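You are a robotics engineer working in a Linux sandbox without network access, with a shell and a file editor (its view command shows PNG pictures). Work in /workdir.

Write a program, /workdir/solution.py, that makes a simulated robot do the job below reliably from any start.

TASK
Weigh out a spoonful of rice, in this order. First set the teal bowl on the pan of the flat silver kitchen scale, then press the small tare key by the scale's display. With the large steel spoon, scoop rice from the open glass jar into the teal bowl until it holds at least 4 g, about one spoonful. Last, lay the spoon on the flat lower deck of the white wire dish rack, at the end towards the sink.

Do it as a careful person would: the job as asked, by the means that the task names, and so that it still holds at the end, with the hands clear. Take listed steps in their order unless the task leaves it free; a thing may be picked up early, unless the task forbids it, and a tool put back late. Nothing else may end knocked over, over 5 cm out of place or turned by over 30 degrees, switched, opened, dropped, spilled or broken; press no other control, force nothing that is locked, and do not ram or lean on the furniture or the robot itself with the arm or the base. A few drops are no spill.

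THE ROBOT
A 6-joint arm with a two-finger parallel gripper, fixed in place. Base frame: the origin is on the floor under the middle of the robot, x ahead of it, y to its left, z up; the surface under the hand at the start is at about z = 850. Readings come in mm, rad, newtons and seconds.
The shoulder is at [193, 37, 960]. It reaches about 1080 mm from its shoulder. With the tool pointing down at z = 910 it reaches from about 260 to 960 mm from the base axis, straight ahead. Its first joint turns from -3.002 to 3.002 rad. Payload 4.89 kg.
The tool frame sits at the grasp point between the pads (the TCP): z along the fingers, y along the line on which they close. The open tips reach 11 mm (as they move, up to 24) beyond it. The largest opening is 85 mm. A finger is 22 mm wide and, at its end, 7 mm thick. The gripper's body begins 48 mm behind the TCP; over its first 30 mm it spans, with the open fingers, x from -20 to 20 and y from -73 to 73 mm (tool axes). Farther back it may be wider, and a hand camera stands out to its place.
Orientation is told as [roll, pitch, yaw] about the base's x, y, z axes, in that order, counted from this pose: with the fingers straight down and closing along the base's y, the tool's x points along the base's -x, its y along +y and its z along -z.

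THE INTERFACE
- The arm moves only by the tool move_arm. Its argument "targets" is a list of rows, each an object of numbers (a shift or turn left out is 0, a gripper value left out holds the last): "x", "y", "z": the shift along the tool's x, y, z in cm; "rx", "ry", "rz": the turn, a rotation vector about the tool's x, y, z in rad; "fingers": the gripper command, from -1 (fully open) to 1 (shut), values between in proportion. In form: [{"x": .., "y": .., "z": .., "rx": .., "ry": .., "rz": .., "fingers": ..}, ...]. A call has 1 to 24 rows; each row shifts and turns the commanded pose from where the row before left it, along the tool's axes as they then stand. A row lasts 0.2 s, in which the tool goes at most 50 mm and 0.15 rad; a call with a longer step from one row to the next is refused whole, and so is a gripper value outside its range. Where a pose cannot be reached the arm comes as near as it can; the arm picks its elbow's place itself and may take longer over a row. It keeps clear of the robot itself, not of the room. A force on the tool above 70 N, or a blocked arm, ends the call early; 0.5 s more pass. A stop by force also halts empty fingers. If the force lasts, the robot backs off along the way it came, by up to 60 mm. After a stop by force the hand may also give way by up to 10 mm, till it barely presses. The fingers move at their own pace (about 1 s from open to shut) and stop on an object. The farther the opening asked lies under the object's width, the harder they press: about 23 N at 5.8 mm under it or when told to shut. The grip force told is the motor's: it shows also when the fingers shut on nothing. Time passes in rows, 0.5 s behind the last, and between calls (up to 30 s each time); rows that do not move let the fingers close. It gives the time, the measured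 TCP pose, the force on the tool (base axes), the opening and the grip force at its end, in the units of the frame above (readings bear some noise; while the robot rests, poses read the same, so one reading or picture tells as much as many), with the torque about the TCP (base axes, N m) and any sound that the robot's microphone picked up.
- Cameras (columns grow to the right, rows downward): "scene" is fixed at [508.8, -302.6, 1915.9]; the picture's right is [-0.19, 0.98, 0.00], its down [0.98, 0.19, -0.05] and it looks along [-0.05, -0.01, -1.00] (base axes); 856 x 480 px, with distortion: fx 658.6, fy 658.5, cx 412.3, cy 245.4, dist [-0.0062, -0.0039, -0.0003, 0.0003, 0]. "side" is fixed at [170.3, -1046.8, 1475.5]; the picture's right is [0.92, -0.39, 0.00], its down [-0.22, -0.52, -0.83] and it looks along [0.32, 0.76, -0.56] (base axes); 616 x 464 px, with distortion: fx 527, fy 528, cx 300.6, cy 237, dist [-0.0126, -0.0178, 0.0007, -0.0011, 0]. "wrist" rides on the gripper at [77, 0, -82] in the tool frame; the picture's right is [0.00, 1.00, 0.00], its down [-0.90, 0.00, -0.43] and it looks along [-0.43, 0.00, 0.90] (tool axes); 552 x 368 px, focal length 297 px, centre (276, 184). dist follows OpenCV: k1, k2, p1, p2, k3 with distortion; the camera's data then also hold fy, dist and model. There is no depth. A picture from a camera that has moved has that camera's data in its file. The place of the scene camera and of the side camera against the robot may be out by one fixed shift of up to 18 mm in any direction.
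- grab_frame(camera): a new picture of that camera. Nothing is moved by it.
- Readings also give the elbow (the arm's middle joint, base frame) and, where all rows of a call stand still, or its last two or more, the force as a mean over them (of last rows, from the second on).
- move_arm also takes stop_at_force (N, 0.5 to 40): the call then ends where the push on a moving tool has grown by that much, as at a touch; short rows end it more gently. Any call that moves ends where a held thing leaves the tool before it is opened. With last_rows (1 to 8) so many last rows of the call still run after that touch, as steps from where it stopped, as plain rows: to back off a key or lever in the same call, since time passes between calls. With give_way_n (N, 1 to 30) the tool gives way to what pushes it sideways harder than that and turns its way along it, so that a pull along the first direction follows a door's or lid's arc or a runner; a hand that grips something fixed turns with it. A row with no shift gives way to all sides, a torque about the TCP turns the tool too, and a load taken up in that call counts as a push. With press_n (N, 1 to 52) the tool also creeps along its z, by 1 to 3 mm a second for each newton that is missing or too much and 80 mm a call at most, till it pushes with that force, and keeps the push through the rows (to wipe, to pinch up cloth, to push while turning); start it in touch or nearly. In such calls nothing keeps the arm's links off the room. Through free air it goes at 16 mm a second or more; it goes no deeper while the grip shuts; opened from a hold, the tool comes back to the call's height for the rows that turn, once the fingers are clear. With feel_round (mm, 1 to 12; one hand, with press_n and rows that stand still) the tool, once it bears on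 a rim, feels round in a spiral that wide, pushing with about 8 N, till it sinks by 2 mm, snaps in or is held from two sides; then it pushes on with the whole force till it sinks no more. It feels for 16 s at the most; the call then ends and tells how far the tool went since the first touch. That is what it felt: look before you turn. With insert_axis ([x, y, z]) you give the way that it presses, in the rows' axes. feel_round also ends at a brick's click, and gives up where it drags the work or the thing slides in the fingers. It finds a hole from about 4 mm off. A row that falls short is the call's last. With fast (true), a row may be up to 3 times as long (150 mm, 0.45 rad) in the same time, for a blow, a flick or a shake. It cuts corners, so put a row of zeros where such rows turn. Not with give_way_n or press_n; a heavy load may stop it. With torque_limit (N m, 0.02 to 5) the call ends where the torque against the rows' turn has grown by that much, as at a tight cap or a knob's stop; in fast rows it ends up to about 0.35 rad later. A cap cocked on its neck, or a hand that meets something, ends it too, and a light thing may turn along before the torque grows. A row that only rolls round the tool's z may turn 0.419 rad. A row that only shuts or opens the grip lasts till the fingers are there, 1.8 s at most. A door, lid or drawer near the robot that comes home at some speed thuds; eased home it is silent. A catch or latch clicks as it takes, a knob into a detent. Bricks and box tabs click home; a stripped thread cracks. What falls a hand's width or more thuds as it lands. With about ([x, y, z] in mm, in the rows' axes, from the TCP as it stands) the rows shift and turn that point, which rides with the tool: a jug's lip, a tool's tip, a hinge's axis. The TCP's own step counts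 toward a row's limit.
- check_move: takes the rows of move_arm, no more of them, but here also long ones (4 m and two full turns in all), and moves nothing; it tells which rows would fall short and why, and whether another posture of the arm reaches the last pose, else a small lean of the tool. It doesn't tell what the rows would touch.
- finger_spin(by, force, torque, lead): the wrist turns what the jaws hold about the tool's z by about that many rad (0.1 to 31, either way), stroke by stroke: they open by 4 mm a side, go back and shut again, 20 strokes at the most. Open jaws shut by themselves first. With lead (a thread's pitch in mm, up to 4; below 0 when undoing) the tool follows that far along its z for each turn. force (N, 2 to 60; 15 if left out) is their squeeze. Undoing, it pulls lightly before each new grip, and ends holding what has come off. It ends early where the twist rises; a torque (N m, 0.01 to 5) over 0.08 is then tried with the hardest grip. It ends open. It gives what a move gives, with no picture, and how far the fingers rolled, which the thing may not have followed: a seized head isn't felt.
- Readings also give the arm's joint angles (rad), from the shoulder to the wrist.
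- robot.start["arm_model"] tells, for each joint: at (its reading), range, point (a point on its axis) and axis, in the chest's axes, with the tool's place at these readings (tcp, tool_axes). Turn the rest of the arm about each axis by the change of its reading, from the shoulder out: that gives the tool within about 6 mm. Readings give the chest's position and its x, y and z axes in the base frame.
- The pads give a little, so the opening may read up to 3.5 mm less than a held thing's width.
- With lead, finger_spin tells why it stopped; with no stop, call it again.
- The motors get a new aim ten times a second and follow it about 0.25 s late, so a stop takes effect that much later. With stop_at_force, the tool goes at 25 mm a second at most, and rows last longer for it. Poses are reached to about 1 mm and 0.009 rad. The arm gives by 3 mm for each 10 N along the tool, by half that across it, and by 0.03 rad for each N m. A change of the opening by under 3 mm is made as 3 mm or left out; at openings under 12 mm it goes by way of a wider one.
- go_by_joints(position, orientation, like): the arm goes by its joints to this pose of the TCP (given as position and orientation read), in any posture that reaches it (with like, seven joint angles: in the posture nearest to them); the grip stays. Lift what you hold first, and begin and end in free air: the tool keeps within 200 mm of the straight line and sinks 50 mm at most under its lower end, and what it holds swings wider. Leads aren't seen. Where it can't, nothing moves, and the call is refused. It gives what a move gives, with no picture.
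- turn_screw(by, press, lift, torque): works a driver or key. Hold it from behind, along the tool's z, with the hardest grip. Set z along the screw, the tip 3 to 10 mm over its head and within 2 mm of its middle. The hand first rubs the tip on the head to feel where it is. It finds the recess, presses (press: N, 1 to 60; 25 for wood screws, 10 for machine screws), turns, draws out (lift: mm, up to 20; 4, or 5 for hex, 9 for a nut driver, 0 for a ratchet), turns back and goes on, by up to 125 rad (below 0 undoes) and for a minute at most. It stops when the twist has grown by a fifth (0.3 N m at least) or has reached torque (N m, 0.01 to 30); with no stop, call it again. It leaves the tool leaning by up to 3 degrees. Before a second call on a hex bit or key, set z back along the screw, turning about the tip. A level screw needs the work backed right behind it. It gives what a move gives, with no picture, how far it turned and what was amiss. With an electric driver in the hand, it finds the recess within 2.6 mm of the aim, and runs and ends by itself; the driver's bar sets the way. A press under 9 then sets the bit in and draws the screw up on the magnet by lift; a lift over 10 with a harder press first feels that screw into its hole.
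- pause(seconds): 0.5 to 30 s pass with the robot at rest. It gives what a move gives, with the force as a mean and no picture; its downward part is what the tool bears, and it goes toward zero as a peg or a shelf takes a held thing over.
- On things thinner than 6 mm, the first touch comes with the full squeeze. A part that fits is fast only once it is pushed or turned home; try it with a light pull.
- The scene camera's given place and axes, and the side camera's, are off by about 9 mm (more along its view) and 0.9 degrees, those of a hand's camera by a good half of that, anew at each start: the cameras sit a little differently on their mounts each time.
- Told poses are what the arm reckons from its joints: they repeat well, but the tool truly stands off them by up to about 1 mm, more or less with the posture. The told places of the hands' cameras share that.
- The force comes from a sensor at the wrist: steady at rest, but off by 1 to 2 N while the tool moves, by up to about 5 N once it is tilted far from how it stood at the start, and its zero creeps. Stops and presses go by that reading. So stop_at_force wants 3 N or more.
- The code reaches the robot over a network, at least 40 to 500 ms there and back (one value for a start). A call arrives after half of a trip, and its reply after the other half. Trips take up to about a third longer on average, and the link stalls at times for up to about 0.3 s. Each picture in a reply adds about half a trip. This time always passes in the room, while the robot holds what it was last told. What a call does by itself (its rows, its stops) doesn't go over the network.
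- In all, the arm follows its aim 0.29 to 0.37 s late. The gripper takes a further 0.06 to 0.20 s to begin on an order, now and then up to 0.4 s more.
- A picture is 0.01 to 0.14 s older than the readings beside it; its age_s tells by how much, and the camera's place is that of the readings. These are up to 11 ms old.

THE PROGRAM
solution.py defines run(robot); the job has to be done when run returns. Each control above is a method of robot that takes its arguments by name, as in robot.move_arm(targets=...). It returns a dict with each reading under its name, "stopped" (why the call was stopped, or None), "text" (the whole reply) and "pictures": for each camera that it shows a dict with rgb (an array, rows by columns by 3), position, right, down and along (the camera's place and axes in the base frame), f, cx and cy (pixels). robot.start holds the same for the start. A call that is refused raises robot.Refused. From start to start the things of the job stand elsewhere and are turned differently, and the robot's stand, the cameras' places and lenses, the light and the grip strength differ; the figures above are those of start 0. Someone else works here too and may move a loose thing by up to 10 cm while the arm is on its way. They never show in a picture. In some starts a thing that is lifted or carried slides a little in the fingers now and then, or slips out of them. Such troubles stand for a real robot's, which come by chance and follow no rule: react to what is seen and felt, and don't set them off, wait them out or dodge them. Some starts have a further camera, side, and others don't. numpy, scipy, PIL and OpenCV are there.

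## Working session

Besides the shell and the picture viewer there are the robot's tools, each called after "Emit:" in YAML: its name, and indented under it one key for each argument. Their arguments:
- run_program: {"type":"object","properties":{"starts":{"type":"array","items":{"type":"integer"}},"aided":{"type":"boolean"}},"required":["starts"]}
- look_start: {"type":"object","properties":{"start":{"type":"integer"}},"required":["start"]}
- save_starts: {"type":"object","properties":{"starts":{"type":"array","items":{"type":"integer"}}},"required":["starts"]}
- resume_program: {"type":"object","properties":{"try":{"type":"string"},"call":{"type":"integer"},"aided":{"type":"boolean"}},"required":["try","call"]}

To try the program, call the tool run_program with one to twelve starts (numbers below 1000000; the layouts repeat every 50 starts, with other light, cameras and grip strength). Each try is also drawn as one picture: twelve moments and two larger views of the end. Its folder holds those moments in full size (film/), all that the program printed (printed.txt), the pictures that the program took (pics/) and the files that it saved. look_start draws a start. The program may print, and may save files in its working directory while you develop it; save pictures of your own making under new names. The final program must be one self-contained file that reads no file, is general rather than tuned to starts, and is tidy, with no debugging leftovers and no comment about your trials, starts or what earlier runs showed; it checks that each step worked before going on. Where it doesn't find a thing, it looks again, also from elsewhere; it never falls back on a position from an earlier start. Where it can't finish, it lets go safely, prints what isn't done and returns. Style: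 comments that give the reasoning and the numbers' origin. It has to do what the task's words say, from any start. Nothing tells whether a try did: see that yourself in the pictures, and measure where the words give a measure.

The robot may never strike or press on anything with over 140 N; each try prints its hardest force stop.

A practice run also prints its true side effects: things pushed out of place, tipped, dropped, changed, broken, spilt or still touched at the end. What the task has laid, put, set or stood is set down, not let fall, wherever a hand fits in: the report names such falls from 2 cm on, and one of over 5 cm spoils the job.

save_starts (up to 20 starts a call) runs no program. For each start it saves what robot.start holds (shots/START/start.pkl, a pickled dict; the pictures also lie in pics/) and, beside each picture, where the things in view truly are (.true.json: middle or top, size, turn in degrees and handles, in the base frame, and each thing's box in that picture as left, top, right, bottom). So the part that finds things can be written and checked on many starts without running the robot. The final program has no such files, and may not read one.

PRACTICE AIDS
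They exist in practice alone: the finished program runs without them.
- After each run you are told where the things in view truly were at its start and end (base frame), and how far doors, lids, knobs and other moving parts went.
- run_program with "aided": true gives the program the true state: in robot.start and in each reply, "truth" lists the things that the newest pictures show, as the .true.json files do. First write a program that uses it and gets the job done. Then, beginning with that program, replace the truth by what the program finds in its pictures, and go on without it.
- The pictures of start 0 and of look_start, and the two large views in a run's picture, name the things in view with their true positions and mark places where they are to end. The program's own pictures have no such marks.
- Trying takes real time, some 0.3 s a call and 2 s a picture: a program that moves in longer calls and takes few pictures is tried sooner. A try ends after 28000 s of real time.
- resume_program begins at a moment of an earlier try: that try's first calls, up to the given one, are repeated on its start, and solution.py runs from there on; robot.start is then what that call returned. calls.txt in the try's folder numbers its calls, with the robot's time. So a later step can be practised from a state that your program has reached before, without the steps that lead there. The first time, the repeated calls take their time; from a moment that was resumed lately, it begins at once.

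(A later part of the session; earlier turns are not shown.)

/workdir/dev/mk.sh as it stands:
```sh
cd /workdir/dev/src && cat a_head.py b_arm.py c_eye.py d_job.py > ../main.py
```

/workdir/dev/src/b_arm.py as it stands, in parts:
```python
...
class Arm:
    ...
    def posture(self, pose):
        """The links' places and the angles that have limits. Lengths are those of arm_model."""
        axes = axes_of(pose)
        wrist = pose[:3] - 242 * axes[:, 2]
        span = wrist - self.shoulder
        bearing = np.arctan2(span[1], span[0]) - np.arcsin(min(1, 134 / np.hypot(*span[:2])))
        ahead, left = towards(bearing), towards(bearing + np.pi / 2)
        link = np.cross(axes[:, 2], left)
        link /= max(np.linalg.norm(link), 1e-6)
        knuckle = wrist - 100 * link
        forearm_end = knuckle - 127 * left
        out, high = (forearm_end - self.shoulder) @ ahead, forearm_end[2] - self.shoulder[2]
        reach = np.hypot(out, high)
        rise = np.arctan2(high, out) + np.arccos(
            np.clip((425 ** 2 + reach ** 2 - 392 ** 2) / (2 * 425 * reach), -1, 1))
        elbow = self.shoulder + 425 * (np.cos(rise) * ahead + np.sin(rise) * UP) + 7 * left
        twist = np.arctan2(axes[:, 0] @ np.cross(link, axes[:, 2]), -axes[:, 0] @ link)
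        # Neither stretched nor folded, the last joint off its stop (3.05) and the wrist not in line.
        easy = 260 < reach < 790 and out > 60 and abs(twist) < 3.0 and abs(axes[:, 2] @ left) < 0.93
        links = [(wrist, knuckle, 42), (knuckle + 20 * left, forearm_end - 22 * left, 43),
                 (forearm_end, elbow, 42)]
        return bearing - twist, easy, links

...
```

```bash
cd /workdir/dev && cat src/c_eye.py
```

```text
# ---------------------------------------------------------------- outlines

# Differences of logarithms don't depend on a camera's gain or colour cast. These weigh the
# logarithms of red, green and blue so that a faint but clear edge comes to about 1.
LIGHT = np.array([1.5, 1.5, 1.5])
WARM = np.array([7.0, 0.0, -7.0])       # wood against steel
GREEN = np.array([-12.0, 24.0, -12.0])  # the display against steel
TEAL = np.array([-7.0, 7.0, 0.0])       # the bowl's rim against wood and white
YELLOW = np.array([-2.0, 9.0, -7.0])    # the jar's ring against wood and rice
ANY_COLOUR = np.float32([2 * LIGHT, WARM]).T


def outline(corners, count, colour):
    """Evenly spread probes on a line through corners (x, y, z). Each holds its place, the way to
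    the line's left (the inside, going anticlockwise) and the colour that grows that way."""
    corners = np.asarray(corners, float)
    run = np.r_[0, np.cumsum(np.linalg.norm(np.diff(corners, axis=0), axis=1))]
    marks = (np.arange(count) + 0.5) * run[-1] / count
    points, ahead = (np.array([np.interp(m, run, c) for c in corners.T]).T for m in (marks, marks + 0.01))
    left = np.cross(UP, ahead - points)
    return np.c_[points, left / np.linalg.norm(left, axis=1)[:, None], np.tile(colour, (count, 1))]


def oval(x, y, z, long, wide, start=0.0, end=2 * np.pi):
    return [(x + long * np.cos(a), y + wide * np.sin(a), z) for a in np.linspace(start, end, 60)]


def oblong(x, y, z, long, wide, corner=0.1):
    corners = [p for k, (i, j) in enumerate(((1, 1), (-1, 1), (-1, -1), (1, -1))) for p in oval(
        x + i * (long - corner), y + j * (wide - corner), z, corner, corner, k * np.pi / 2, (k + 1) * np.pi / 2)]
    return corners + corners[:1]


def colourless(parts):
    return [np.c_[part[:, :6], 0 * part[:, 6:]] for part in parts]


def ring(height, inner, outer, colour):
    return [outline(oval(0, 0, height, r, r), 48, c) for r, c in ((inner, -colour), (outer, colour))]


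def wire(start, end, count, radius):
    (x, y, z), (u, v, w) = start, end
    side = radius * np.array([v - y, x - u, 0]) / np.hypot(u - x, v - y)
    return np.vstack([outline([start + side, end + side], count, 2 * LIGHT),
                      outline([end - side, start - side], count, 2 * LIGHT)])


# The things as they look, part by part; the sizes are those that suit many pictures best.
SCALE = [outline(oblong(-17.6, 0, 16.5, 110.3, 85.5, 20), 60, -WARM),
         outline(oblong(*DISPLAY_AT, 18.6, 12.4, 30), 40, GREEN),
         outline(oval(*KEY_AT, 19, 9, 9), 20, -LIGHT)]
BOWL = ring(57.8, 64.3, 68.5, TEAL)
JAR = ring(132, 34.1, 38.4, YELLOW)
SPOON = [outline(oval(66.7, 0, 7, 28.5, 20.1, -2.9, 2.9), 44, -WARM),
         outline([(39, 4.4, 3), (25, 3.1, 3), (-94.7, 7, 3), (-94.7, 0, 3)], 30, -WARM),
         outline([(-94.7, 0, 3), (-94.7, -7, 3), (25, -3.1, 3), (39, -4.4, 3)], 30, -WARM)]
LID = [outline(oval(0, 0, 15, 38, 38), 48, YELLOW)]
HANDLE_END = outline([(-94.7, 5, 3), (-94.7, -5, 3)], 12, -WARM)
RACK = [np.vstack([wire((x, -200, 51), (x, 95, 51), 4, 2.7) for x in 86.4 - 22.7 * np.arange(9)]),    # deck
        np.vstack([wire((-110, y, 48), (60, y, 48), 10, 2.5) for y in (-0.6, -200.5)]),     # its cross wires
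        wire((-139.6, -300, 152), (-139.6, 95, 152), 16, 3.2),                              # the rim's front
        wire((-120, 114.7, 152), (190, 114.7, 152), 24, 3.2)]                               # and its side

# The display's digits, from close-up pictures; a character is 1.45 mm square.
DIGITS = np.float32([[' .+#'.find(ink) for ink in row[1:]] for row in '''\
|   .    |        |   ..   |   ..   |        |        |    .   |        |   ..   |   ..   |
| .###+. |  +##.  | +####. | +####. |   .##+ |.###### | .+###. |+######.| +####. | .###+. |
| ##..#+ | +###.  |.##.+## |.#+.+## |   +##+ |.#+.... | +#+.## |.....##.|.#+..## |.##..#+ |
|.#+  +#.|.+ +#.  |.+.  ##.|.+.  +#.|  .#+#+ |.#+     |.#+  .  |    .#+ |+#+  ##.|.#.  +#.|
|.#.  +#.|   +#.  |    .## |    .#+ |  ++.#+ |.#++++  |+#....  |    +#. |.#+ .#+ |.#.  +#.|
|+#.  +#.|   +#.  |   .+#. |  .##+  | ++ .#+ |.#####+ |+#####+ |   .#+  | .###+. |.#+ .+#.|
|+#.  +#.|   +#.  |  .##+  |  .++#+ |.#. .#+ |...  +#.|+#+  +#.|   ##   |.#+..#+ | +#####.|
|.#.  +#.|   +#.  | .##.   |     +#.|+#+++#+.|     +#+|.#.  +#.|  .#+   |+#.  +#.|  .. +#.|
|.#+  +# |   +#.  |.##.    |++.  +#.|++++###+|.+.  +#.|.#+  +#.|  +#.   |+#.  +#.| ..  +#.|
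| +#++#+ | ..##+..|+##++++.|.##++##.|    .#+ |.#+++#+ | +#++## |  +#.   |.#+..##.|.##++#+ |
|  +##+  |.+#####+|+######.| .+##+. |    .#+ | .+##+. |  +##+. |  ++.   | .+##+. | .+##+  |
|        |        |        |        |        |        |        |        |        |        |'''.split('\n')
]).reshape(12, 10, 9)[..., :8].swapaxes(0, 1)


# ---------------------------------------------------------------- seeing

class View:
    """A picture of the wrist camera."""

    def __init__(self, picture, opening, mount):
        self.rgb, self.opening = picture['rgb'], opening
        self.lens = np.array([(picture['f'], 0, picture['cx']), (0, picture['f'], picture['cy']), (0, 0, 1)])
        self.told = np.array(picture['position']), np.array([picture[k] for k in ('right', 'down', 'along')]).T
        self.remount(mount)

    def remount(self, mount):
        """Correct the camera's told place by a shift and a turn along its own axes."""
        self.position = self.told[0] + self.told[1] @ mount[:3]
        self.axes = self.told[1] @ Rotation.from_rotvec(mount[3:]).as_matrix()
        tool_axes = self.told[1] @ CAMERA_AXES.T
        self.tool = self.told[0] - tool_axes @ CAMERA_AT, tool_axes
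        self.blurred = {}
        hidden = np.zeros(self.rgb.shape[:2], np.uint8)
        half = self.opening / 2
        for side in (-1, 1):            # each finger, and the links behind it
            for ends in ([(12, half - 1, half + 9, 26 - half / 4), (14, half - 1, half + 18, -30)],
                         [(20, half + 2, half + 27, -18 - half / 4), (22, half / 2, 78, -55)]):
                corners = [(i * x, side * y, z) for x, *ys, z in ends for y in ys for i in (-1, 1)]
                pixels = self.pixels(self.tool[0] + corners @ tool_axes.T)
                cv2.fillConvexPoly(hidden, cv2.convexHull(pixels.round().astype(np.int32)), 1)
        self.hidden = hidden > 0

    def pixels(self, points):
        rays = (points - self.position) @ self.axes @ self.lens.T
        return rays[..., :2] / rays[..., 2:]

    def colours(self, blur):
        """The logarithms of the colours, NaN where the hand hides the view."""
        if blur not in self.blurred:
            self.blurred[blur] = cv2.GaussianBlur(np.log(self.rgb.astype(np.float32) + 8), (0, 0), blur)
            self.blurred[blur][self.hidden] = np.nan
        return self.blurred[blur]

    def votes(self, shape, trials, blur, plane):
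        """How well each probe of a shape meets its edge, from -1 to 1, for each trial. A trial is
        a place (x, y, heading) in a plane (origin, axes), a height and a slope along the shape."""
        x, y, heading, lift, slope = np.float32(trials).T[..., None]
        cos, sin = np.cos(heading), np.sin(heading)
        matrix = np.float32(self.lens @ self.axes.T @ np.c_[plane[1], plane[0] - self.position])

        def seen(points, whole):
            a, b, c = np.float32(points).T
            spot = cos * a - sin * b + whole * x, sin * a + cos * b + whole * y, c + slope * a + whole * lift
            return np.array([m[0] * spot[0] + m[1] * spot[1] + m[2] * spot[2] + whole * m[3] for m in matrix])

        rays, across = seen(shape[:, :3], 1), seen(shape[:, 3:6], 0)
        middle = rays[:2] / np.maximum(rays[2], 1)
        across = across[:2] - middle * across[2]
        across *= 1.5 * blur / (np.hypot(*across) + 1e-6)

        def change(way):
            ahead, behind = (cv2.remap(self.colours(blur), *(middle + s * way), cv2.INTER_LINEAR,
                                       borderValue=(np.nan,) * 3) for s in (1, -1))
            return ahead - behind

        if shape[:, 6:].any():
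            return bounded(np.einsum('tpc,pc->tp', change(across), np.float32(shape[:, 6:])))
        # With no colour given any edge will do, but not a speckle that changes along it as well.
        over, along = (bounded(np.linalg.norm(change(way) @ ANY_COLOUR, axis=2))
                       for way in (across, np.array([across[1], -across[0]])))
        return over - along


def bounded(step):
    return step / (1 + np.abs(step))


WORKTOP = COUNTER * UP, np.eye(3)


def grid(*values):
    """Trials with all combinations of these values; those left out are 0."""
    columns = np.meshgrid(*map(np.float32, values + (0,) * (5 - len(values))), indexing='ij')
    return np.stack(columns, axis=-1).reshape(-1, 5)


def around(middle, reach, step):
    return middle + np.arange(-reach, reach + step / 2, step)


def fit(views, parts, trials, steps, blur, plane=WORKTOP, doubts=(0, 0, 0, 0, 0)):
    """The trial that suits the pictures best, refined; its mean vote and that of its weakest part."""
    shape = np.vstack(parts)

    def score(trials, blur, probes=shape, share=0.6):
        """Probes out of sight count against a trial only once less than a share is in sight."""
        scores = []
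        for first in range(0, len(trials), 2000):
            votes = np.hstack([view.votes(probes, trials[first:first + 2000], blur, plane) for view in views])
            seen = np.isfinite(votes)
            scores.append(np.sum(votes, axis=1, where=seen) / np.maximum(seen.sum(axis=1), share * seen.shape[1]))
        return np.concatenate(scores) - np.square(trials) @ doubts

    if len(trials) > 20000:
        trials = trials[np.argsort(-score(trials, blur, shape[::7]))[:20000]]
    best = trials[np.argsort(-score(trials, blur))[:30]]
    random = np.random.default_rng(0)
    for k in range(14):                 # each of the best climbs by ever smaller steps
        cloud = best[:, None] + 0.6 * 0.85 ** k * np.multiply(steps, random.normal(size=(len(best), 16, 5)))
        cloud[:, 0] = best
        scores = score(cloud.reshape(-1, 5), blur if k < 4 else 1.0).reshape(len(best), -1)
        best = cloud[np.arange(len(best)), scores.argmax(axis=1)]
    best = best[scores.max(axis=1).argmax()]
    ways = np.diag(steps)[np.nonzero(steps)]
    best += minimize(lambda shift: -score([best + shift @ ways], 1.0)[0], np.zeros(len(ways)), method='Nelder-Mead',
                     options={'initial_simplex': 0.2 * np.eye(len(ways) + 1, len(ways)), 'xatol': 0.01}).x @ ways
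    return best, score([best], 1.0)[0], min(score([best], 1.0, part, 0.4)[0] for part in parts)


def calibrated(views):
    """The camera's true seat: the shift and turn that make the rays to the same speck of wood,
    tile or rice from different views meet."""
    specks = []
    for view in views:
        grey = cv2.createCLAHE(3, (6, 4)).apply(cv2.cvtColor(view.rgb, cv2.COLOR_RGB2GRAY))
        free = cv2.erode(np.uint8(~view.hidden), np.ones((31, 31), np.uint8))
        points, looks = cv2.SIFT_create(contrastThreshold=0.02).detectAndCompute(grey, free)
        rays = np.array([(*point.pt, 1) for point in points]) @ np.linalg.inv(view.lens).T
        specks.append((rays / np.linalg.norm(rays, axis=1)[:, None], looks))
    pairs = [(i, j, specks[i][0][m.queryIdx], specks[j][0][m.trainIdx])
             for i, j in itertools.combinations(range(len(views)), 2)
             for m, runner_up in cv2.BFMatcher().knnMatch(specks[i][1], specks[j][1], k=2)
             if m.distance < 0.8 * runner_up.distance]
    first, second, rays_first, rays_second = map(np.array, zip(*pairs))
    places, axes = (np.array(told) for told in zip(*(view.told for view in views)))

    def misses(mount):
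        """By how many pixels the rays of each pair miss each other, and if they meet in the room."""
        true_axes, true_places = axes @ Rotation.from_rotvec(mount[3:]).as_matrix(), places + axes @ mount[:3]
        a = np.einsum('nij,nj->ni', true_axes[first], rays_first)
        b = np.einsum('nij,nj->ni', true_axes[second], rays_second)
        normal, base = np.cross(a, b), true_places[second] - true_places[first]
        square = np.sum(normal ** 2, axis=1)
        depths = np.array([np.sum(np.cross(base, ray) * normal, axis=1) / square for ray in (b, a)])
        miss = np.sum(base * normal, axis=1) / np.sqrt(square) / np.hypot(*depths) * views[0].lens[0, 0]
        return miss, np.all((100 < depths) & (depths < 2000), axis=0) & (square > 0.003)

    mount = np.zeros(6)
    miss, sound = misses(mount)
    sound &= np.abs(miss) < 12
    usual = np.repeat([10, 0.015], 3)   # about twice the errors that the description gives
    for tolerance in (3, 1, 0.4):
        mount = least_squares(lambda m: np.r_[misses(m)[0][sound], 0.3 * m / usual], mount,
                              loss='cauchy', f_scale=tolerance, x_scale=usual).x
    if np.sum(np.abs(misses(mount)[0][sound]) < 1) < 60:
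        raise Stuck('the pictures have too little in common')
    return mount


class Thing:
    """Something loose on the worktop, and the place (x, y, heading) where it was last seen.
    The least score lies between those of the thing itself and of anything else in the room."""

    def __init__(self, name, parts, least_score, turns=False, heights=(0.0,)):
        self.name, self.parts, self.least_score = name, parts, least_score
        self.turns, self.heights = turns, heights
        self.place = None

    def spot(self, view, rack=None, reach=np.inf, slack=0.0):
        """Find it within some reach of its last place. Slack lets its height be a little off."""
        blur = 2.5 if self.turns else 1.5
        rows, columns = view.hidden.shape
        pixels = grid(np.arange(-40, columns + 40, 1.7 * blur), np.arange(-40, rows + 40, 1.7 * blur), 1)[:, :3]
        rays = pixels @ np.linalg.inv(view.lens).T @ view.axes.T
        rays = rays[rays[:, 2] < -0.3]
        trials = []
        for height in self.heights:
            depths = (COUNTER + height + self.parts[0][0, 2] - view.position[2]) / rays[:, 2:]
            spots = view.position + depths * rays
            if self.place is not None:
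                spots = spots[np.hypot(*(spots[:, :2] - self.place[:2]).T) < reach]
            if rack is not None and not height:     # door handles and the rack's feet look like spoons
                x, y, _ = within(rack, spots).T
                spots = spots[(x > COUNTER_EDGE - 10) & ((x < -170) | (np.abs(y + 100) > 240))]
            trials.append(np.c_[spots[:, :2], np.tile((0, height, 0), (len(spots), 1))])
        trials = np.float32(np.vstack(trials))
        if not len(trials):
            return False
        if self.turns:
            trials = (trials[:, None] + grid(0, 0, np.arange(64) * np.pi / 32)).reshape(-1, 5)
        step = 1.7 * blur * np.median(depths) / view.lens[0, 0]
        found, mean, weakest = fit([view], self.parts, trials, (step, step, 0.08 * self.turns, slack, 0), blur)
        # Just where it was before, a part may be out of sight, or mirror the wood around it.
        unmoved = self.place is not None and apart(found, self.place) < 5
        if (mean if unmoved else weakest) < self.least_score:
            return False
        self.place = np.array(found[:3], float)
        return True


def find_in_hand(view, grip):
    """The grip as it is now. The pads let the spoon pivot about their heel, and slide a little."""
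    lean, along = grip
    on_edge = turned(roll=np.pi / 2)                    # this makes the pads' plane that of the trials
    parts = [np.c_[(part[:, :3] - (along, 0, 0)) @ on_edge, part[:, 3:6] @ on_edge, 0 * part[:, 6:]]
             for part in (SPOON[0], np.vstack([*SPOON[1:], HANDLE_END]))]
    place, axes = view.tool
    plane = place + axes @ HEEL, axes @ seat_of(grip)[1] @ on_edge
    trials = grid(around(0, 6, 1), 0, around(-0.15, 0.45, 0.005), (-0.5, 0, 0.5))
    found, _, score = fit([view], parts, trials, (1, 0, 0.005, 0.5, 0.005), 1.5, plane,
                          doubts=(0.0006, 0, 0.1, 0.005, 50))
    return (lean - found[2], along - found[0]), score


def read_display(view, scale):
    """The grams shown, or None. The text is centred: digits 11.6 mm apart, then ' g', as wide as
    1.6 digits. Three digits are set 5 % smaller."""
    trials = grid(around(scale[0], 8, 1), around(scale[1], 8, 1), scale[2])
    scale = fit([view], SCALE[1:], trials, (1, 1, 0.005, 0, 0), 1.5)[0]
    patterns = [cv2.resize(digit, None, fx=3, fy=3, interpolation=cv2.INTER_CUBIC) for digit in DIGITS]
    rows, columns = np.mgrid[-20:20, -15:15] * 1.45 / 3 + 0.24          # with some play all round
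    for count, size in ((3, 0.95), (2, 1.0), (1, 1.0)):
        likeness = []
        for k in range(count):
            up, right = 2 - rows, columns + 11.6 * (k + 0.5 - (count + 1.6) / 2)
            cell = at(scale, *DISPLAY_AT, 18.6) + size * np.dstack([up, -right, 0 * up]) @ turned(yaw=scale[2]).T
            ink = -np.float32(cv2.remap(view.rgb[..., 1], np.float32(view.pixels(cell)), None, cv2.INTER_CUBIC))
            likeness.append([cv2.matchTemplate(ink, pattern, cv2.TM_CCOEFF_NORMED).max() for pattern in patterns])
        if np.max(likeness, axis=1).min() > 0.84:
            return int(''.join(map(str, np.argmax(likeness, axis=1))))
    return None
```

```bash
cd /workdir/dev && cat src/d_job.py
```

```text
# ---------------------------------------------------------------- the job

class Job:
    def __init__(self, robot):
        self.robot, self.arm = robot, Arm(robot)
        self.mount, self.view = np.zeros(6), None
        self.scale = Thing('scale', SCALE, 0.3, turns=True)
        self.bowl = Thing('teal bowl', BOWL, 0.25, heights=(0.0, PAN_HEIGHT))
        self.jar = Thing('jar', JAR, 0.25)
        self.lid = Thing('lid', LID, 0.5)
        self.spoon = Thing('spoon', SPOON, 0.3, turns=True)
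        self.rack = None
        self.held = None                # the bowl or the spoon
        self.bowl_seat = None           # the held bowl's foot and axes, in the tool's frame
        self.taken = self.grip = None   # the grip on the spoon: as it was taken, and as last seen

    # ---- keeping clear

    def load_balls(self, pose, droop):
        """Balls that cover what the hand holds; the spoon also as it would hang if it drooped."""
        if self.held is self.spoon:
            balls = np.array([(x, 0, 3, 7) for x in range(-88, 40, 21)] + [(58, 0, 4, 18), (77, 0, 4, 18)])
            seats = [seat_of(np.add(self.grip, (more, 0))) for more in (0, droop)]
        else:
            balls = np.array([(*(r * towards(a))[:2], z, 12) for a in np.arange(12) * np.pi / 6
                              for r, z in ((57, 49), (48, 28), (28, 11))])
            seats = [self.bowl_seat]
        return np.vstack([np.c_[pose[:3] + (origin + balls[:, :3] @ axes.T) @ axes_of(pose).T, balls[:, 3]]
                          for origin, axes in seats])

    def gaps(self, balls, ignore=None):
        """Each ball's distance from the furniture and from the things that stand about."""
        points = within(self.rack, balls[:, :3])[:, None]
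        outside = np.maximum(0, np.maximum(FURNITURE[..., 0] - points, points - FURNITURE[..., 1]))
        gap = np.linalg.norm(outside, axis=2).min(axis=1)
        for thing, radius, height in ((self.jar, JAR_RADIUS, JAR_HEIGHT), (self.lid, 39, 15),
                                      (self.bowl, BOWL_RADIUS, BOWL_HEIGHT + PAN_HEIGHT)):
            if thing.place is not None and thing not in (ignore, self.held):
                beside = np.hypot(*(balls[:, :2] - thing.place[:2]).T) - radius
                over = balls[:, 2] - COUNTER - height
                gap = np.minimum(gap, np.hypot(np.maximum(beside, 0), np.maximum(over, 0)))
        return gap - balls[:, 3]

    def room(self, poses, opening=None, ignore=None, load=False, droop=0.0):
        """The least room that the arm has at these poses; below 0 also where it can't stand so."""
        least = np.inf
        for pose in poses:
            if not self.arm.posture(pose)[1]:
                return -100.0
            balls = self.arm.balls(pose, self.arm.opening if opening is None else opening)
            over_counter = (balls[8:, 2] - balls[8:, 3]).min() - COUNTER        # fingers may touch it
            if load and self.held:
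                balls = np.vstack([balls, self.load_balls(pose, droop)])
            least = min(least, over_counter + 10, self.gaps(balls, ignore).min())
        return least

    def travel(self, goal, **pace):
        """Go to a pose in free air, by the lowest way that leaves room. False if a load was lost."""
        start, goal = self.arm.pose, self.arm.unwound(goal)
        wanted = min(30.0, self.room([start, goal], load=True, droop=0.15) - 1)
        options = []
        for height in (0, 150, 200, 240, 280, 330):
            way = [raised(p, max(0.0, COUNTER + height - p[2])) for p in (start, goal)] + [goal]
            poses = [p for a, b in zip([start] + way, way) for p in between(a, b, 30, 0.15)]
            options.append((min(self.room(poses, load=True, droop=0.15), wanted), way))
            if options[-1][0] >= wanted:
                break
        room, way = max(options, key=lambda option: option[0])
        if room < min(wanted, 0) or room <= -100:
            raise Stuck('there is no free way for the arm')
        if self.arm.move(*way, **pace) and np.linalg.norm(self.arm.pose[:3] - goal[:3]) < 10:
            return True
        if self.held and not self.holding():
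            return False
        raise Stuck('the arm was stopped on its way')

    def holding(self):
        """Whether something is still between the shut fingers: rim and handle keep them 4 mm apart."""
        if self.held and self.arm.opening < 1.5:
            self.held = None
        return self.held is not None

    # ---- finding things

    def look(self):
        self.view = View(self.robot.grab_frame(camera='wrist')['pictures']['wrist'], self.arm.opening, self.mount)
        return self.view

    def look_at(self, target, distance=380.0, yaw=0.0, pitch=0.35):
        self.travel(viewing(target, distance, self.rack[2] + yaw, pitch))
        return self.look()

    def sees(self, thing):
        """Whether the last picture shows the thing near its last place, which is then corrected."""
        return thing.spot(self.view, self.rack, reach=120)

    def search(self, thing):
        """Look for a thing over its last place, then all along the worktop."""
        targets = [(at(self.rack, -330, y), yaw) for y, yaw in (
            (200, 0.0), (-20, 0.0), (-220, 0.0), (360, 0.0), (-80, 1.2), (200, 1.2), (60, -1.2))]
        if thing.place is not None:     # aiming past it keeps the fingers out of the line of sight
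            targets.insert(0, (at(thing.place) + 40 * towards(self.rack[2]), 0.0))
        for target, yaw in targets:
            pose = viewing(target, 420 if self.held else 380, self.rack[2] + yaw)
            if self.room([pose], load=True) > 10:
                self.travel(pose)
                if thing.spot(self.look(), self.rack):
                    return
        raise Stuck('the %s is nowhere in sight' % thing.name)

    def survey(self):
        """Find the scale, calibrate the camera from views around it, then find the rest."""
        arm = self.arm
        arm.open_to(85)
        # So close to its base and so high, the hand is clear of the room whichever way it faces.
        first = np.arctan2(arm.pose[1], arm.pose[0])
        for bearing in first + np.array([0, -0.5, -1.0, 0.5, 1.0]):
            arm.move(np.r_[420 * towards(bearing) + (COUNTER + 340) * UP, 0, -0.05, bearing])
            if self.scale.spot(self.look(), slack=3):
                break
        else:
            raise Stuck('the scale is nowhere in sight')
        scale = self.scale.place
        self.rack = np.r_[at(scale, *RACK_FROM_SCALE)[:2], scale[2]]
        # Quarter turns of the hand either way tell a shift of the camera from a tilt.
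        views = [self.look_at(at(scale, x, y), 380, yaw, pitch) for x, y, yaw, pitch in (
            (-40, 100, -1.4, 0.0), (-30, 30, 0, 0.35), (-40, 200, 1.4, 0.1), (-30, 290, 0, 0.35))]
        rack_views = [self.look_at(at(self.rack, -50, y, 70), 430, 0, -0.3) for y in (-60, 60)]
        self.mount = calibrated(views + rack_views)
        for view in views + rack_views:
            view.remount(self.mount)
        for y in (-160, 160, None):
            trials = grid(*(around(*axis) for axis in zip(self.rack, (140, 140, 0.12), (3, 3, 0.02))))
            rack, _, score = fit(rack_views[-2:], RACK, trials, (3, 3, 0.02, 0, 0), 1.5)
            if score > 0.2:
                break
            if y is None:
                raise Stuck('the dish rack is nowhere in sight')
            rack_views.append(self.look_at(at(self.rack, -50, y, 70), 430, 0, -0.3))
        self.rack = np.array(rack[:3], float)
        for thing, order in ((self.scale, (1, 0)), (self.jar, (2, 0, 3, 1)), (self.spoon, (3, 2))):
            if not any(thing.spot(views[k], self.rack) for k in order):
                self.search(thing)
        self.lid.spot(rack_views[1], self.rack)

    def close_in(self, thing, pose_for, hover):
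        """Hover by a thing till a fresh picture shows it where it was thought to be, then give the
        pose for it. None if it has gone or can't be reached."""
        for _ in range(4):
            before, pose = thing.place, pose_for(thing.place)
            if pose is None or not self.travel(hover(pose), step=30 if self.held else 45):
                return None
            self.look()
            if not self.sees(thing):
                return None
            if apart(thing.place, before) < 6:
                return pose_for(thing.place)
        return None

    def unmoved(self, thing):
        """A last look before the fingers shut."""
        before = thing.place
        self.look()
        return self.sees(thing) and apart(thing.place, before) < 7

    # ---- the bowl

    def pinch_pose(self, foot):
        """Pinching the bowl's wall, from the side away from the sink or the nearest that has room.
        The wall flares by 0.3 rad and is 63 mm from the bowl's axis at 53 mm height; the pads lie
        flat on it, so the bowl hangs level."""
        options = []
        for swing in (0, 0.5, -0.5, 1.0, -1.0, 1.5, -1.5, 2.0, -2.0):
            yaw = self.rack[2] + swing
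            pose = pose_with(turned(0.3, 0, yaw) @ FINGERS_DOWN, np.zeros(3),
                             foot + 63 * towards(yaw - np.pi / 2) + 53 * UP)
            options.append((min(25, self.room([pose, backed(pose, 70)], 42, self.bowl)), pose))
        room, pose = max(options, key=lambda option: option[0])
        return pose if room > 3 else None

    def bowl_foot(self, place):
        on_scale = np.all(np.abs(within(self.scale.place, at(place))[:2] - (-18, 0)) < (110, 85))
        return at(place, height=PAN_HEIGHT * on_scale)

    def take_bowl(self):
        arm = self.arm
        arm.open_to(42)
        pose = self.close_in(self.bowl, lambda place: self.pinch_pose(self.bowl_foot(place)),
                             lambda pose: backed(pose, 70))
        if pose is None:
            return False
        arm.move(backed(pose, 45))
        if not arm.touch(pose, 5, 5) and self.unmoved(self.bowl):
            arm.shut()
            self.held = self.bowl
            axes = axes_of(arm.pose)
            self.bowl_seat = axes.T @ (self.bowl_foot(self.bowl.place) - arm.pose[:3]), axes.T
            if self.holding() and arm.move(raised(arm.pose, 30), step=15) and self.holding():
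                return True
            self.held = None
            arm.open_to(42)
        arm.move(backed(arm.pose, 80), step=20)
        return False

    def put_bowl(self, foot):
        """Lower the bowl till it stands, and let go. It may have sunk a few mm in the fingers."""
        arm = self.arm
        origin, axes = self.bowl_seat
        tool = axes_of(arm.pose)
        down = pose_with(Rotation.align_vectors([UP], [tool @ axes[:, 2]])[0].as_matrix() @ tool, origin, foot)
        if self.travel(raised(down, 40), step=30) and arm.move(raised(down, 18), step=12):
            arm.touch(raised(down, -10))
            self.bowl.place = np.r_[foot[:2], 0]
        self.held = None
        arm.open_to(36)
        arm.move(backed(arm.pose, 70), step=20)

    def set_bowl(self):
        for _ in range(7):
            if self.holding():          # from a little short of the pan, the display is in view too
                if self.close_in(self.scale, lambda place: self.pinch_pose(at(place, height=PAN_HEIGHT)),
                                 lambda pose: raised(pose, 50) - np.r_[55 * towards(self.rack[2]), 0, 0, 0]) is not None:
                    self.put_bowl(at(self.scale.place, height=PAN_HEIGHT))
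                elif self.holding():
                    self.search(self.scale)
                continue
            self.search(self.bowl)
            self.sees(self.scale)
            if flat_distance(self.bowl.place, self.scale.place) < 20:
                return
            self.take_bowl()
        raise Stuck('the bowl would not get onto the pan')

    # ---- the scale

    def read_scale(self):
        """Read the display; a held spoon is kept pointing along the worktop, beside the display."""
        for swing in (0, 0.3, -0.3, None, 0, 0.3):
            if swing is None:
                self.search(self.scale)
                continue
            if self.held:
                self.look_at(at(self.scale.place, -45, -15, PAN_HEIGHT), 340, np.pi / 2 + swing, 0.45)
            else:
                self.look_at(at(self.scale.place, -90, 0, PAN_HEIGHT), 230, swing, 0.2)
            grams = read_display(self.view, self.scale.place) if self.sees(self.scale) else None
            if grams is not None:
                return grams
        raise Stuck("the scale's display can't be read")

    def tare(self):
        arm = self.arm
        arm.shut()

        def on_key(place):
            return pose_with(turned(yaw=place[2]) @ FINGERS_DOWN, TIP * UP, at(place, *KEY_AT, KEY_HEIGHT))

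        self.read_scale()
        for force in (8, 12, 20, 30, 40):
            pose = self.close_in(self.scale, on_key, lambda pose: raised(pose, 70))
            if pose is not None:
                arm.move(raised(pose, 8), step=20)
                arm.touch(raised(pose, -4 - 0.3 * force), force, 1)     # the arm gives 0.3 mm a newton
                arm.move(raised(pose, 70), step=20)
            if self.read_scale() == 0:
                return
        raise Stuck("the scale won't go to zero")

    # ---- the spoon

    def handle_pose(self, place, grip):
        """Taking the lying spoon, with the tips' heel on the worktop."""
        lean, along = grip
        for swing in (0, 0.15, -0.15):      # past the last joint's stop; the fingers will square it
            pose = pose_with(turned(0, lean, place[2] + swing + np.pi) @ FINGERS_DOWN, HEEL, at(place, along))
            if self.arm.posture(pose)[1]:
                break
        return pose

    def grip_room(self, place, grip):
        if within(self.rack, at(place, grip[1]))[0] < COUNTER_EDGE + 20:
            return -100.0
        pose = self.handle_pose(place, grip)
        return self.room([pose, raised(pose, 40), raised(pose, 80)], 26)

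    def take_spoon(self, grip):
        arm = self.arm
        arm.open_to(26)
        pose = self.close_in(self.spoon,
                             lambda place: self.handle_pose(place, grip) if self.grip_room(place, grip) > 5 else None,
                             lambda pose: raised(pose, 40))
        if pose is None:
            return False
        arm.move(raised(pose, 10), step=15)
        # The handle is 2 mm thick, so the tips feel for the worktop and shut just over it.
        if arm.touch(raised(pose, -6), 4, 1.5) and abs(arm.pose[2] - pose[2]) < 3 and self.unmoved(self.spoon):
            arm.move(raised(arm.pose, 0.3))
            arm.shut()
            self.held = self.spoon
            self.taken = self.grip = grip[0], within(self.spoon.place, arm.pose[:3] + axes_of(arm.pose) @ HEEL)[0]
            if self.holding() and arm.move(raised(arm.pose, 40), step=10) and self.holding():
                return True
            self.held = None
            arm.open_to(26)
        arm.move(raised(arm.pose, 40), step=15)
        return False

    def grip_seen(self):
        """Whether the last picture shows how the spoon sits in the fingers; the grip is corrected."""
        if not self.holding():
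            return False
        grip, score = find_in_hand(self.view, self.grip)
        if score > 0.08:
            self.grip = grip
        return score > 0.08

    def lay_spoon(self, place, in_rack=False):
        """Set the held spoon down flat and let go. False if it was lost before. The hand leans as
        when it took the spoon, so whatever is under a drooping spoon pushes it back up."""
        arm = self.arm
        down = laying_pose(self.taken, place, in_rack)
        hover = 150 if in_rack else 45 + 160 * max(0, self.grip[0] - self.taken[0])
        if not (self.travel(raised(down, hover), step=30) and arm.move(raised(down, 10), step=15)):
            return False
        if not arm.touch(raised(down, 0 if in_rack else -10), 3.5, 1.5) and not in_rack:
            raise Stuck('the spoon met no worktop')
        arm.move(raised(arm.pose, 0.5))
        self.held, self.spoon.place = None, place
        arm.open_to(24)
        arm.move(raised(arm.pose, 60), step=15)
        return True

    def resting_place(self, grip):
        """A bare place near the worktop's front where the spoon can be laid and taken with this grip."""
        options = []
        for y, swing, x in itertools.product((110, 80, 140, 50, 190), (0.3, 0, 0.6), (70, 95)):
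            place = np.r_[at(self.rack, COUNTER_EDGE + x, y)[:2], self.rack[2] - np.pi / 2 + swing]
            pose = laying_pose(self.taken, place)
            room = min(self.grip_room(place, grip), self.room([pose, raised(pose, 40)], 24, load=True))
            options.append((min(room, 18), place))
        room, place = max(options, key=lambda option: option[0])
        if room < 5:
            raise Stuck('there is no room to lay the spoon down')
        return place

    def hold_spoon(self, grip):
        """Get the spoon into the fingers with this grip, by way of the worktop where need be."""
        for _ in range(8):
            if not (self.holding() and self.lay_spoon(self.resting_place(grip))):
                self.search(self.spoon)
                self.sees(self.jar)
            if self.grip_room(self.spoon.place, grip) > 8:
                if self.take_spoon(grip):
                    return
                continue
            others = itertools.product((0.3, 0.55, 0, 0.9, -0.3), (-40, -64, -15, 15))
            self.take_spoon(max(others, key=lambda other: min(18, self.grip_room(self.spoon.place, other))))
        raise Stuck('the spoon would not stay in the fingers')

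    # ---- the rice

    def lip_poses(self, vessel, heading, way):
        frame = np.r_[vessel.place[:2], heading]
        return [spoon_pose(self.grip, LIP, at(frame, ahead, 0, height), heading, np.radians(dip))
                for ahead, height, dip in way]

    def come_over(self, vessel, first, way, **pace):
        """Bring the spoon over a vessel and look at both till they are where they were thought to
        be. Gives the heading for the way on: away from the sink, or the nearest that has room."""
        for _ in range(4):
            room, heading = max(((min(12, self.room(self.lip_poses(vessel, h, [first] + way), ignore=vessel)), h)
                                 for h in self.rack[2] - np.pi / 2 + np.array([0, 0.3, -0.3, 0.6, -0.6, 0.9, 1.2])),
                                key=lambda option: option[0])
            if room < 3:
                raise Stuck('there is no room for the hand by the %s' % vessel.name)
            before = vessel.place
            if not self.travel(self.lip_poses(vessel, heading, [first])[0], **pace):
                return None
            self.look()
            if not self.sees(vessel):
                self.search(vessel)
            elif self.grip_seen() and apart(vessel.place, before) < 6:
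                return heading
        return None

    def scoop(self, deeper):
        """Bring up a spoonful. False if that has to be begun anew."""
        arm = self.arm
        through = [(ahead, height - deeper, dip + 0.4 * deeper) for ahead, height, dip in THROUGH_RICE[:3]]
        way = INTO_JAR + through + THROUGH_RICE[3:] + OUT_OF_JAR
        heading = self.come_over(self.jar, OVER_JAR, way, step=30)
        if heading is None:
            return False
        poses = self.lip_poses(self.jar, heading, way)
        if (arm.move(poses[0], step=15) and not arm.touch(poses[1], 5, 5)
                and arm.move(*poses[2:-1], step=4, turn=0.04, stop_at_force=8) and arm.move(poses[-1], step=10)):
            self.look()
            return self.grip_seen() or self.holding()
        if self.holding():              # it met the glass: out again the way it came in
            here = min(range(len(poses)), key=lambda k: np.linalg.norm(poses[k][:3] - arm.pose[:3]))
            arm.move(*poses[:max(here, 1)][::-1], step=6, turn=0.06)
        return False

    def pour(self):
        heading = self.come_over(self.bowl, POURING[0], POURING, step=15, turn=0.05)
        if heading is not None:
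            poses = self.lip_poses(self.bowl, heading, POURING)
            if self.arm.move(*poses[:2], step=12) and self.arm.move(*poses[2:], step=12, turn=0.08):
                self.arm.move(raised(poses[-1], 100), step=25)

    def fill_bowl(self):
        grams, deeper = 0, 0
        for _ in range(10):
            if not self.holding() or self.grip[0] > SCOOPING_GRIP[0] + 0.25 or self.taken[0] != SCOOPING_GRIP[0]:
                self.hold_spoon(SCOOPING_GRIP)
            if self.scoop(deeper):
                self.pour()
                before, grams = grams, self.read_scale()
                print('The scale shows %d g.' % grams)
                if grams >= GRAMS_WANTED:
                    return
                if grams <= before:
                    deeper = min(deeper + 8, 24)
        raise Stuck('too little rice came up')

    # ---- putting away

    def place_on_deck(self):
        """Across the wires, so that nothing slips between them, and where the hand has most room."""
        options = []
        for y, x, swing in itertools.product((4, -4, 12), (-16, -23, -9), (-0.95, -0.8)):
            place = np.r_[at(self.rack, x, y)[:2], self.rack[2] + swing]
            pose = laying_pose(self.taken, place, in_rack=True)
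            options.append((self.room([raised(pose, h) for h in (0, 40, 80, 130)], 24, load=True), place))
        room, place = max(options, key=lambda option: option[0])
        if room < 5:
            raise Stuck('there is no room for the hand in the rack')
        return place

    def rack_spoon(self):
        arm = self.arm
        for _ in range(3):
            self.hold_spoon(RACK_GRIP)
            if self.lay_spoon(self.place_on_deck(), in_rack=True):
                self.look()
                arm.move(raised(arm.pose, 90), step=20)
                self.look()
                self.look_at(at(self.rack, -20, 0, DECK_HEIGHT), 400, 0, -0.2)
                return
        raise Stuck('the spoon would not get into the rack')

    def let_go(self):
        """Put down what the hand holds, on the worktop if it can, else on whatever is below."""
        arm = self.arm
        try:
            if self.holding() and self.held is self.spoon:
                self.lay_spoon(self.resting_place(self.taken))
            elif self.held:
                self.put_bowl(self.bowl_foot(self.bowl.place))
        except (Stuck, self.robot.Refused):
            arm.touch(raised(arm.pose, COUNTER - arm.pose[2]), 4, 5)
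            self.held = None
            arm.open_to(30)
        arm.move(raised(arm.pose, max(0, COUNTER + 220 - arm.pose[2])), step=15)


def run(robot):
    job = Job(robot)
    steps = [('looking round', job.survey), ('setting the bowl on the scale', job.set_bowl),
             ('taring', job.tare), ('scooping the rice', job.fill_bowl),
             ('laying the spoon in the rack', job.rack_spoon)]
    for done, (_, step) in enumerate(steps):
        try:
            step()
        except (Stuck, robot.Refused) as trouble:
            job.let_go()
            print('Not done: %s (%s).' % (', '.join(name for name, _ in steps[done:]), trouble))
            return
    print('Done.')
```

```bash
cd /workdir/dev && sed -i 's/abs(axes\[:, 2\] @ left) < 0.93/abs(axes[:, 2] @ left) < 0.985/' src/b_arm.py && sh mk.sh && cat harness.py fake.py && time python3 fake.py "[0,1,2,3]" "range(20)" 2>&1 | tail -40
```

```text
"""Development wrapper: logs every call with the truth and the pictures."""
import pickle,cv2,numpy as np,inspect,time,traceback
class Spy:
    def __init__(s,robot):
        s.r=robot; s.start=robot.start; s.Refused=robot.Refused; s.log=[]; s.truth={}; s.clicked=False; s.n=0
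        s.rec('start',{},robot.start)
    def rec(s,name,kw,r):
        for t in r.get('truth') or []: s.truth[t['name']+(' body' if t['name']=='dish rack' and 'top' not in t else '')]=t
        if r.get('heard') and 'click' in str(r['heard']): s.clicked=True
        tag='/'.join(f.function for f in inspect.stack()[::-1] if f.filename.endswith(('main.py','solution.py')) and f.function not in('run','<listcomp>','<lambda>'))
        e={k:v for k,v in r.items() if k not in('pictures','truth','text','arm_model')}
        e.update(n=s.n,name=name,tag=tag,truth={k:v for k,v in s.truth.items() if k in('bowl','spoon','rice jar','kitchen scale pan','dish rack','dish rack body','lid','kitchen scale tare button')},fresh=[t['name'] for t in r.get('truth') or []],rows=len(kw.get('targets',())),opt={k:v for k,v in kw.items() if k!='targets'})
        c=(r.get('pictures') or {}).get('wrist')
        if c is not None and name!='move_arm': e['cam']=dict({k:v for k,v in c.items() if k!='rgb'},png=cv2.imencode('.png',c['rgb'])[1].tobytes())
        s.log.append(e); s.n+=1
        if r.get('heard') and 'click' not in str(r['heard']): print('HEARD',r['heard'],tag,e['n'])
        if r.get('stopped') and 'stop_at_force' not in kw: print('STOP',e['n'],tag,str(r['stopped'])[:150])
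    def __getattr__(s,name):
        def f(**kw):
            r=getattr(s.r,name)(**kw); s.rec(name,kw,r); return r
        return f
    def save(s): pickle.dump(s.log,open('log.pkl','wb'))
def go(robot,run):
    s=Spy(robot); t=time.time()
    try: run(s)
    except Exception: print(traceback.format_exc()[-900:])
    s.save(); print('calls',s.n,'pics',sum('cam' in e for e in s.log),'t',s.log[-1].get('time_s'),'real',round(time.time()-t))
def load(f):
    L=pickle.load(open(f,'rb'))
    for e in L:
        if 'cam' in e: e['cam']['rgb']=cv2.imdecode(np.frombuffer(e['cam'].pop('png'),np.uint8),1)
    return L
"""Logic and kinematics check with a stand-in robot: no physics, truth instead of pictures."""
import pickle,json,glob,sys,inspect,numpy as np,main as M,io,contextlib,collections
from main import *
def truth(s):
    T={}
    for f in glob.glob(f'/workdir/shots/{s}/**/*.true.json',recursive=True):
        d=json.load(open(f)); d=d if isinstance(d,list) else d.get('things',d)
        for t in d:
            if t['name']=='dish rack' and 'top' not in t: continue
            T[t['name']]=t
    return T
class Fake:
    class Refused(Exception): pass
    def __init__(s,k,rng,shift):
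        s.start=pickle.load(open(f'/workdir/shots/{k}/start.pkl','rb')); T=truth(k); s.rng=rng
        s.pose=np.r_[s.start['position'],s.start['orientation']]; s.opening=85; s.t=0; s.grams=0; s.held=None; s.droop=0
        sc=np.r_[T['kitchen scale pan']['top'][:2],np.radians(T['kitchen scale pan']['yaw']+90)]; s.rack=np.r_[at(sc,295,248)[:2],sc[2]]
        g=lambda n,d:np.r_[T[n]['centre'][:2],np.radians(T[n]['yaw']) if n=='spoon' else 0] if n in T else np.r_[at(sc,*d)[:2],0]
        s.P={'scale':sc,'teal bowl':g('bowl',(-40,590)),'jar':g('rice jar',(0,180)),'lid':g('lid',(91,310)),'spoon':g('spoon',(-60,320))}
        s.moved=None
        if shift:
            for _ in range(200):
                n=rng.choice(['teal bowl','jar','spoon']); old=s.P[n].copy(); s.P[n]=old+rng.uniform(50,100)*towards(rng.uniform(0,7))
                if s.valid(): s.moved=n,within(sc,at(s.P[n]))[:2].round(); break
                s.P[n]=old
        s.low=(99,'')
    def valid(s):
        sc=s.P['scale']; D={'teal bowl':[(0,68)],'jar':[(0,45)],'lid':[(0,39)],'spoon':[(-88,7),(-45,7),(0,7),(67,25)]}
        B={n:[(within(sc,at(s.P[n],x))[:2],r) for x,r in v] for n,v in D.items()}
        for n,v in B.items():
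            for p,r in v:
                if n!='lid' and (p[0]<-150+r*0.6 or p[0]>145-r or p[1]<88+r or p[1]>740-r or (p[1]>380-r and p[0]>40-r*0.6)): return False
                if any(np.linalg.norm(p-q)<r+u+3 for m,w in B.items() if m!=n for q,u in w): return False
        return True
    def reply(s,stopped=None): return dict(position=s.pose[:3],orientation=s.pose[3:],opening=s.opening,stopped=stopped)
    def move_arm(s,targets,**kw):
        who=[f.function for f in inspect.stack(0)[1:7]]; s.t+=0.7
        for r in targets:
            if 'fingers' in r:
                s.opening=(1-r['fingers'])*42.5; s.t+=1
                if s.held and s.opening>20:
                    if s.held=='spoon': s.P['spoon']=s.job.spoon.place.copy()
                    else: s.P[s.held]=s.job.bowl.place.copy()
                    s.held=None; s.droop=0
                if s.opening<1 and 'take_bowl' in who: s.held='teal bowl'; s.opening=5
                if s.opening<1 and 'take_spoon' in who: s.held='spoon'; s.opening=12
                continue
            R=axes_of(s.pose); d=np.array([r[k] for k in 'xyz'])*10; w=[r[k] for k in('rx','ry','rz')]
            assert np.linalg.norm(d)<=50 and np.linalg.norm(w)<=0.15
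            s.pose=pose_with(R@Rotation.from_rotvec(w).as_matrix(),np.zeros(3),s.pose[:3]+R@d); s.t+=max(0.2,np.linalg.norm(d)/25*('stop_at_force' in kw))
            if s.job.rack is not None:
                g=s.job.room([s.pose],ignore=s.job.bowl if 'take_bowl' in who or 'put_bowl' in who else None)
                if g<s.low[0]: s.low=(round(g),'/'.join(who[::-1][-5:-1]))
            if s.held=='spoon' and s.rng.random()<0.008: s.droop+=0.1
            if 'touch' in who and ('take_spoon' in who or 'lay_spoon' in who) and (s.pose[:3]+axes_of(s.pose)@HEEL)[2]<850.7: return s.reply('touch')
        if 'pour' in who and 'travel' not in who: s.grams+=0.6
        return s.reply()
    def grab_frame(s,camera):
        R=axes_of(s.pose); A=R@CAMERA_AXES; s.t+=0.3
        return {'pictures':{'wrist':dict(rgb=np.zeros((368,552,3),np.uint8),f=296.7,cx=276,cy=184,position=s.pose[:3]+R@CAMERA_AT,right=A[:,0],down=A[:,1],along=A[:,2])}}
def trial(k,seed):
    F=Fake(k,np.random.default_rng(seed*100+k),seed>0); log=collections.Counter()
    def spot(self,view,rack=None,reach=np.inf,slack=0):
        p=F.P[self.name]; t=np.r_[p,18*(self.name=='teal bowl' and flat_distance(p,F.P['scale'])<30),0]
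        vis=[np.isfinite(view.votes(q,t[None],1.0,WORKTOP)).mean() for q in self.parts]
        if (min(vis)<0.3 and not(self.place is not None and apart(p,self.place)<5)) or np.mean(vis)<0.5 or (self.place is not None and flat_distance(p,self.place)>reach): log['miss '+self.name]+=1; return False
        self.place=p.copy(); return True
    Thing.spot=spot; M.calibrated=lambda v:np.zeros(6); M.fit=lambda *a,**k:(np.r_[F.rack,0,0],1,1)
    M.read_display=lambda v,sc:int(F.grams); M.find_in_hand=lambda v,g:((F.job.taken[0]+F.droop,g[1]),1)
    init=Job.__init__
    def ini(self,r): init(self,r); F.job=self
    Job.__init__=ini; ts=Job.take_spoon
    def take(self,g): log['take']+=1; return ts(self,g)
    Job.take_spoon=take; o=io.StringIO()
    with contextlib.redirect_stdout(o): M.run(F)
    Job.__init__=init; Job.take_spoon=ts
    print(k,seed,F.moved,o.getvalue().split('\n')[-2],round(F.t),F.low,dict(log),flush=True)
if __name__=='__main__':
    for seed in eval(sys.argv[1]):
        for k in eval(sys.argv[2]): trial(k,seed)
0 2 (np.str_('teal bowl'), array([-17., 613.])) Done. 272 (20, 'trial/run/rack_spoon/lay_spoon') {'miss scale': 1, 'miss jar': 1, 'take': 3}
1 2 (np.str_('teal bowl'), array([-100.,  553.])) Done. 269 (20, 'trial/run/rack_spoon/lay_spoon') {'miss scale': 1, 'take': 3}
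2 2 (np.str_('jar'), array([-15., 183.])) Done. 269 (18, 'trial/run/fill_bowl/pour') {'miss scale': 2, 'take': 3}
3 2 (np.str_('teal bowl'), array([-93., 578.])) Done. 275 (20, 'trial/run/rack_spoon/lay_spoon') {'miss scale': 1, 'miss jar': 1, 'take': 3}
4 2 (np.str_('jar'), array([-26., 236.])) Done. 249 (20, 'trial/run/rack_spoon/lay_spoon') {'miss scale': 1, 'take': 2}
5 2 (np.str_('spoon'), array([-39., 432.])) Done. 269 (20, 'trial/run/rack_spoon/lay_spoon') {'miss scale': 2, 'miss jar': 1, 'take': 3}
6 2 (np.str_('spoon'), array([-41., 345.])) Done. 272 (20, 'trial/run/rack_spoon/lay_spoon') {'miss scale': 2, 'take': 3}
7 2 (np.str_('spoon'), array([-77., 205.])) Done. 294 (19, 'trial/run/fill_bowl/pour') {'miss scale': 1, 'miss jar': 1, 'take': 4}
8 2 (np.str_('spoon'), array([-123.,  414.])) Done. 267 (18, 'trial/run/fill_bowl/pour') {'miss scale': 1, 'take': 3}
9 2 (np.str_('teal bowl'), array([-27., 601.])) Done. 269 (19, 'trial/run/fill_bowl/pour') {'miss scale': 2, 'take': 3}
10 2 (np.str_('jar'), array([ -8., 235.])) Done. 246 (20, 'trial/run/rack_spoon/lay_spoon') {'miss scale': 1, 'take': 2}
11 2 (np.str_('teal bowl'), array([-48., 630.])) Done. 266 (18, 'trial/run/fill_bowl/pour') {'miss scale': 1, 'miss jar': 1, 'take': 3}
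12 2 (np.str_('teal bowl'), array([-87., 548.])) Done. 245 (20, 'trial/run/rack_spoon/lay_spoon') {'miss scale': 1, 'miss jar': 1, 'take': 2}
13 2 None Done. 277 (18, 'trial/run/fill_bowl/pour') {'miss scale': 2, 'take': 3}
14 2 (np.str_('teal bowl'), array([-12., 645.])) Done. 267 (18, 'trial/run/fill_bowl/pour') {'miss scale': 2, 'take': 3}
15 2 (np.str_('spoon'), array([-34., 274.])) Done. 281 (18, 'trial/run/fill_bowl/pour') {'miss scale': 3, 'take': 3}
16 2 (np.str_('spoon'), array([-35., 268.])) Done. 291 (18, 'trial/run/fill_bowl/pour') {'miss scale': 1, 'take': 4}
17 2 (np.str_('spoon'), array([-51., 309.])) Done. 245 (20, 'trial/run/rack_spoon/lay_spoon') {'miss scale': 1, 'miss jar': 1, 'take': 2}
18 2 (np.str_('spoon'), array([-66., 340.])) Done. 244 (18, 'trial/run/fill_bowl/pour') {'miss scale': 1, 'take': 2}
19 2 (np.str_('teal bowl'), array([-36., 666.])) Done. 266 (18, 'trial/run/fill_bowl/pour') {'miss scale': 1, 'take': 3}
0 3 (np.str_('spoon'), array([-60., 251.])) Done. 273 (19, 'trial/run/fill_bowl/pour') {'miss scale': 1, 'take': 3}
1 3 (np.str_('spoon'), array([-61., 313.])) Done. 246 (20, 'trial/run/rack_spoon/lay_spoon') {'miss scale': 1, 'miss jar': 1, 'take': 2}
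2 3 (np.str_('spoon'), array([-55., 422.])) Not done: scooping the rice, laying the spoon in the rack (there is no free way for the arm). 185 (18, 'trial/run/fill_bowl/scoop') {'miss scale': 2, 'miss jar': 1, 'take': 2}
3 3 (np.str_('spoon'), array([-14., 341.])) Done. 276 (20, 'trial/run/rack_spoon/lay_spoon') {'miss scale': 1, 'take': 3}
4 3 (np.str_('jar'), array([-27., 232.])) Done. 247 (17, 'trial/run/fill_bowl/pour') {'miss scale': 1, 'take': 2}
5 3 (np.str_('spoon'), array([-85., 436.])) Done. 269 (20, 'trial/run/rack_spoon/lay_spoon') {'miss scale': 2, 'miss jar': 1, 'take': 3}
6 3 (np.str_('spoon'), array([-104.,  370.])) Done. 250 (20, 'trial/run/rack_spoon/lay_spoon') {'miss scale': 2, 'miss jar': 1, 'take': 2}
7 3 (np.str_('spoon'), array([-47., 215.])) Done. 296 (19, 'trial/run/fill_bowl/pour') {'miss scale': 1, 'miss jar': 1, 'take': 4}
8 3 (np.str_('jar'), array([ 51., 213.])) Done. 271 (20, 'trial/run/rack_spoon/lay_spoon') {'miss scale': 1, 'take': 3}
9 3 (np.str_('jar'), array([ 64., 214.])) Done. 248 (20, 'trial/run/rack_spoon/lay_spoon') {'miss scale': 2, 'miss jar': 1, 'take': 2}
10 3 (np.str_('spoon'), array([-51., 307.])) Done. 244 (20, 'trial/run/rack_spoon/lay_spoon') {'miss scale': 1, 'take': 2}
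11 3 (np.str_('teal bowl'), array([-16., 658.])) Done. 266 (18, 'trial/run/fill_bowl/pour') {'miss scale': 1, 'miss jar': 1, 'take': 3}
12 3 (np.str_('teal bowl'), array([-52., 537.])) Done. 270 (20, 'trial/run/rack_spoon/lay_spoon') {'miss scale': 1, 'miss jar': 1, 'take': 3}
13 3 None Done. 303 (18, 'trial/run/fill_bowl/pour') {'miss scale': 2, 'take': 4}
14 3 (np.str_('spoon'), array([-66., 396.])) Done. 291 (18, 'trial/run/fill_bowl/pour') {'miss scale': 2, 'take': 4}
15 3 (np.str_('spoon'), array([-46., 433.])) Done. 275 (18, 'trial/run/fill_bowl/pour') {'miss scale': 3, 'miss jar': 1, 'take': 3}
16 3 (np.str_('spoon'), array([-50., 236.])) Done. 264 (18, 'trial/run/fill_bowl/pour') {'miss scale': 1, 'take': 3}
17 3 (np.str_('spoon'), array([-82., 292.])) Done. 269 (20, 'trial/run/rack_spoon/lay_spoon') {'miss scale': 1, 'miss jar': 1, 'take': 3}
18 3 (np.str_('spoon'), array([-44., 347.])) Done. 269 (18, 'trial/run/fill_bowl/pour') {'miss scale': 1, 'take': 3}
19 3 (np.str_('teal bowl'), array([-81., 609.])) Done. 267 (18, 'trial/run/fill_bowl/pour') {'miss scale': 1, 'take': 3}
real	2m38.433s
user	2m37.369s
sys	0m1.062s
```

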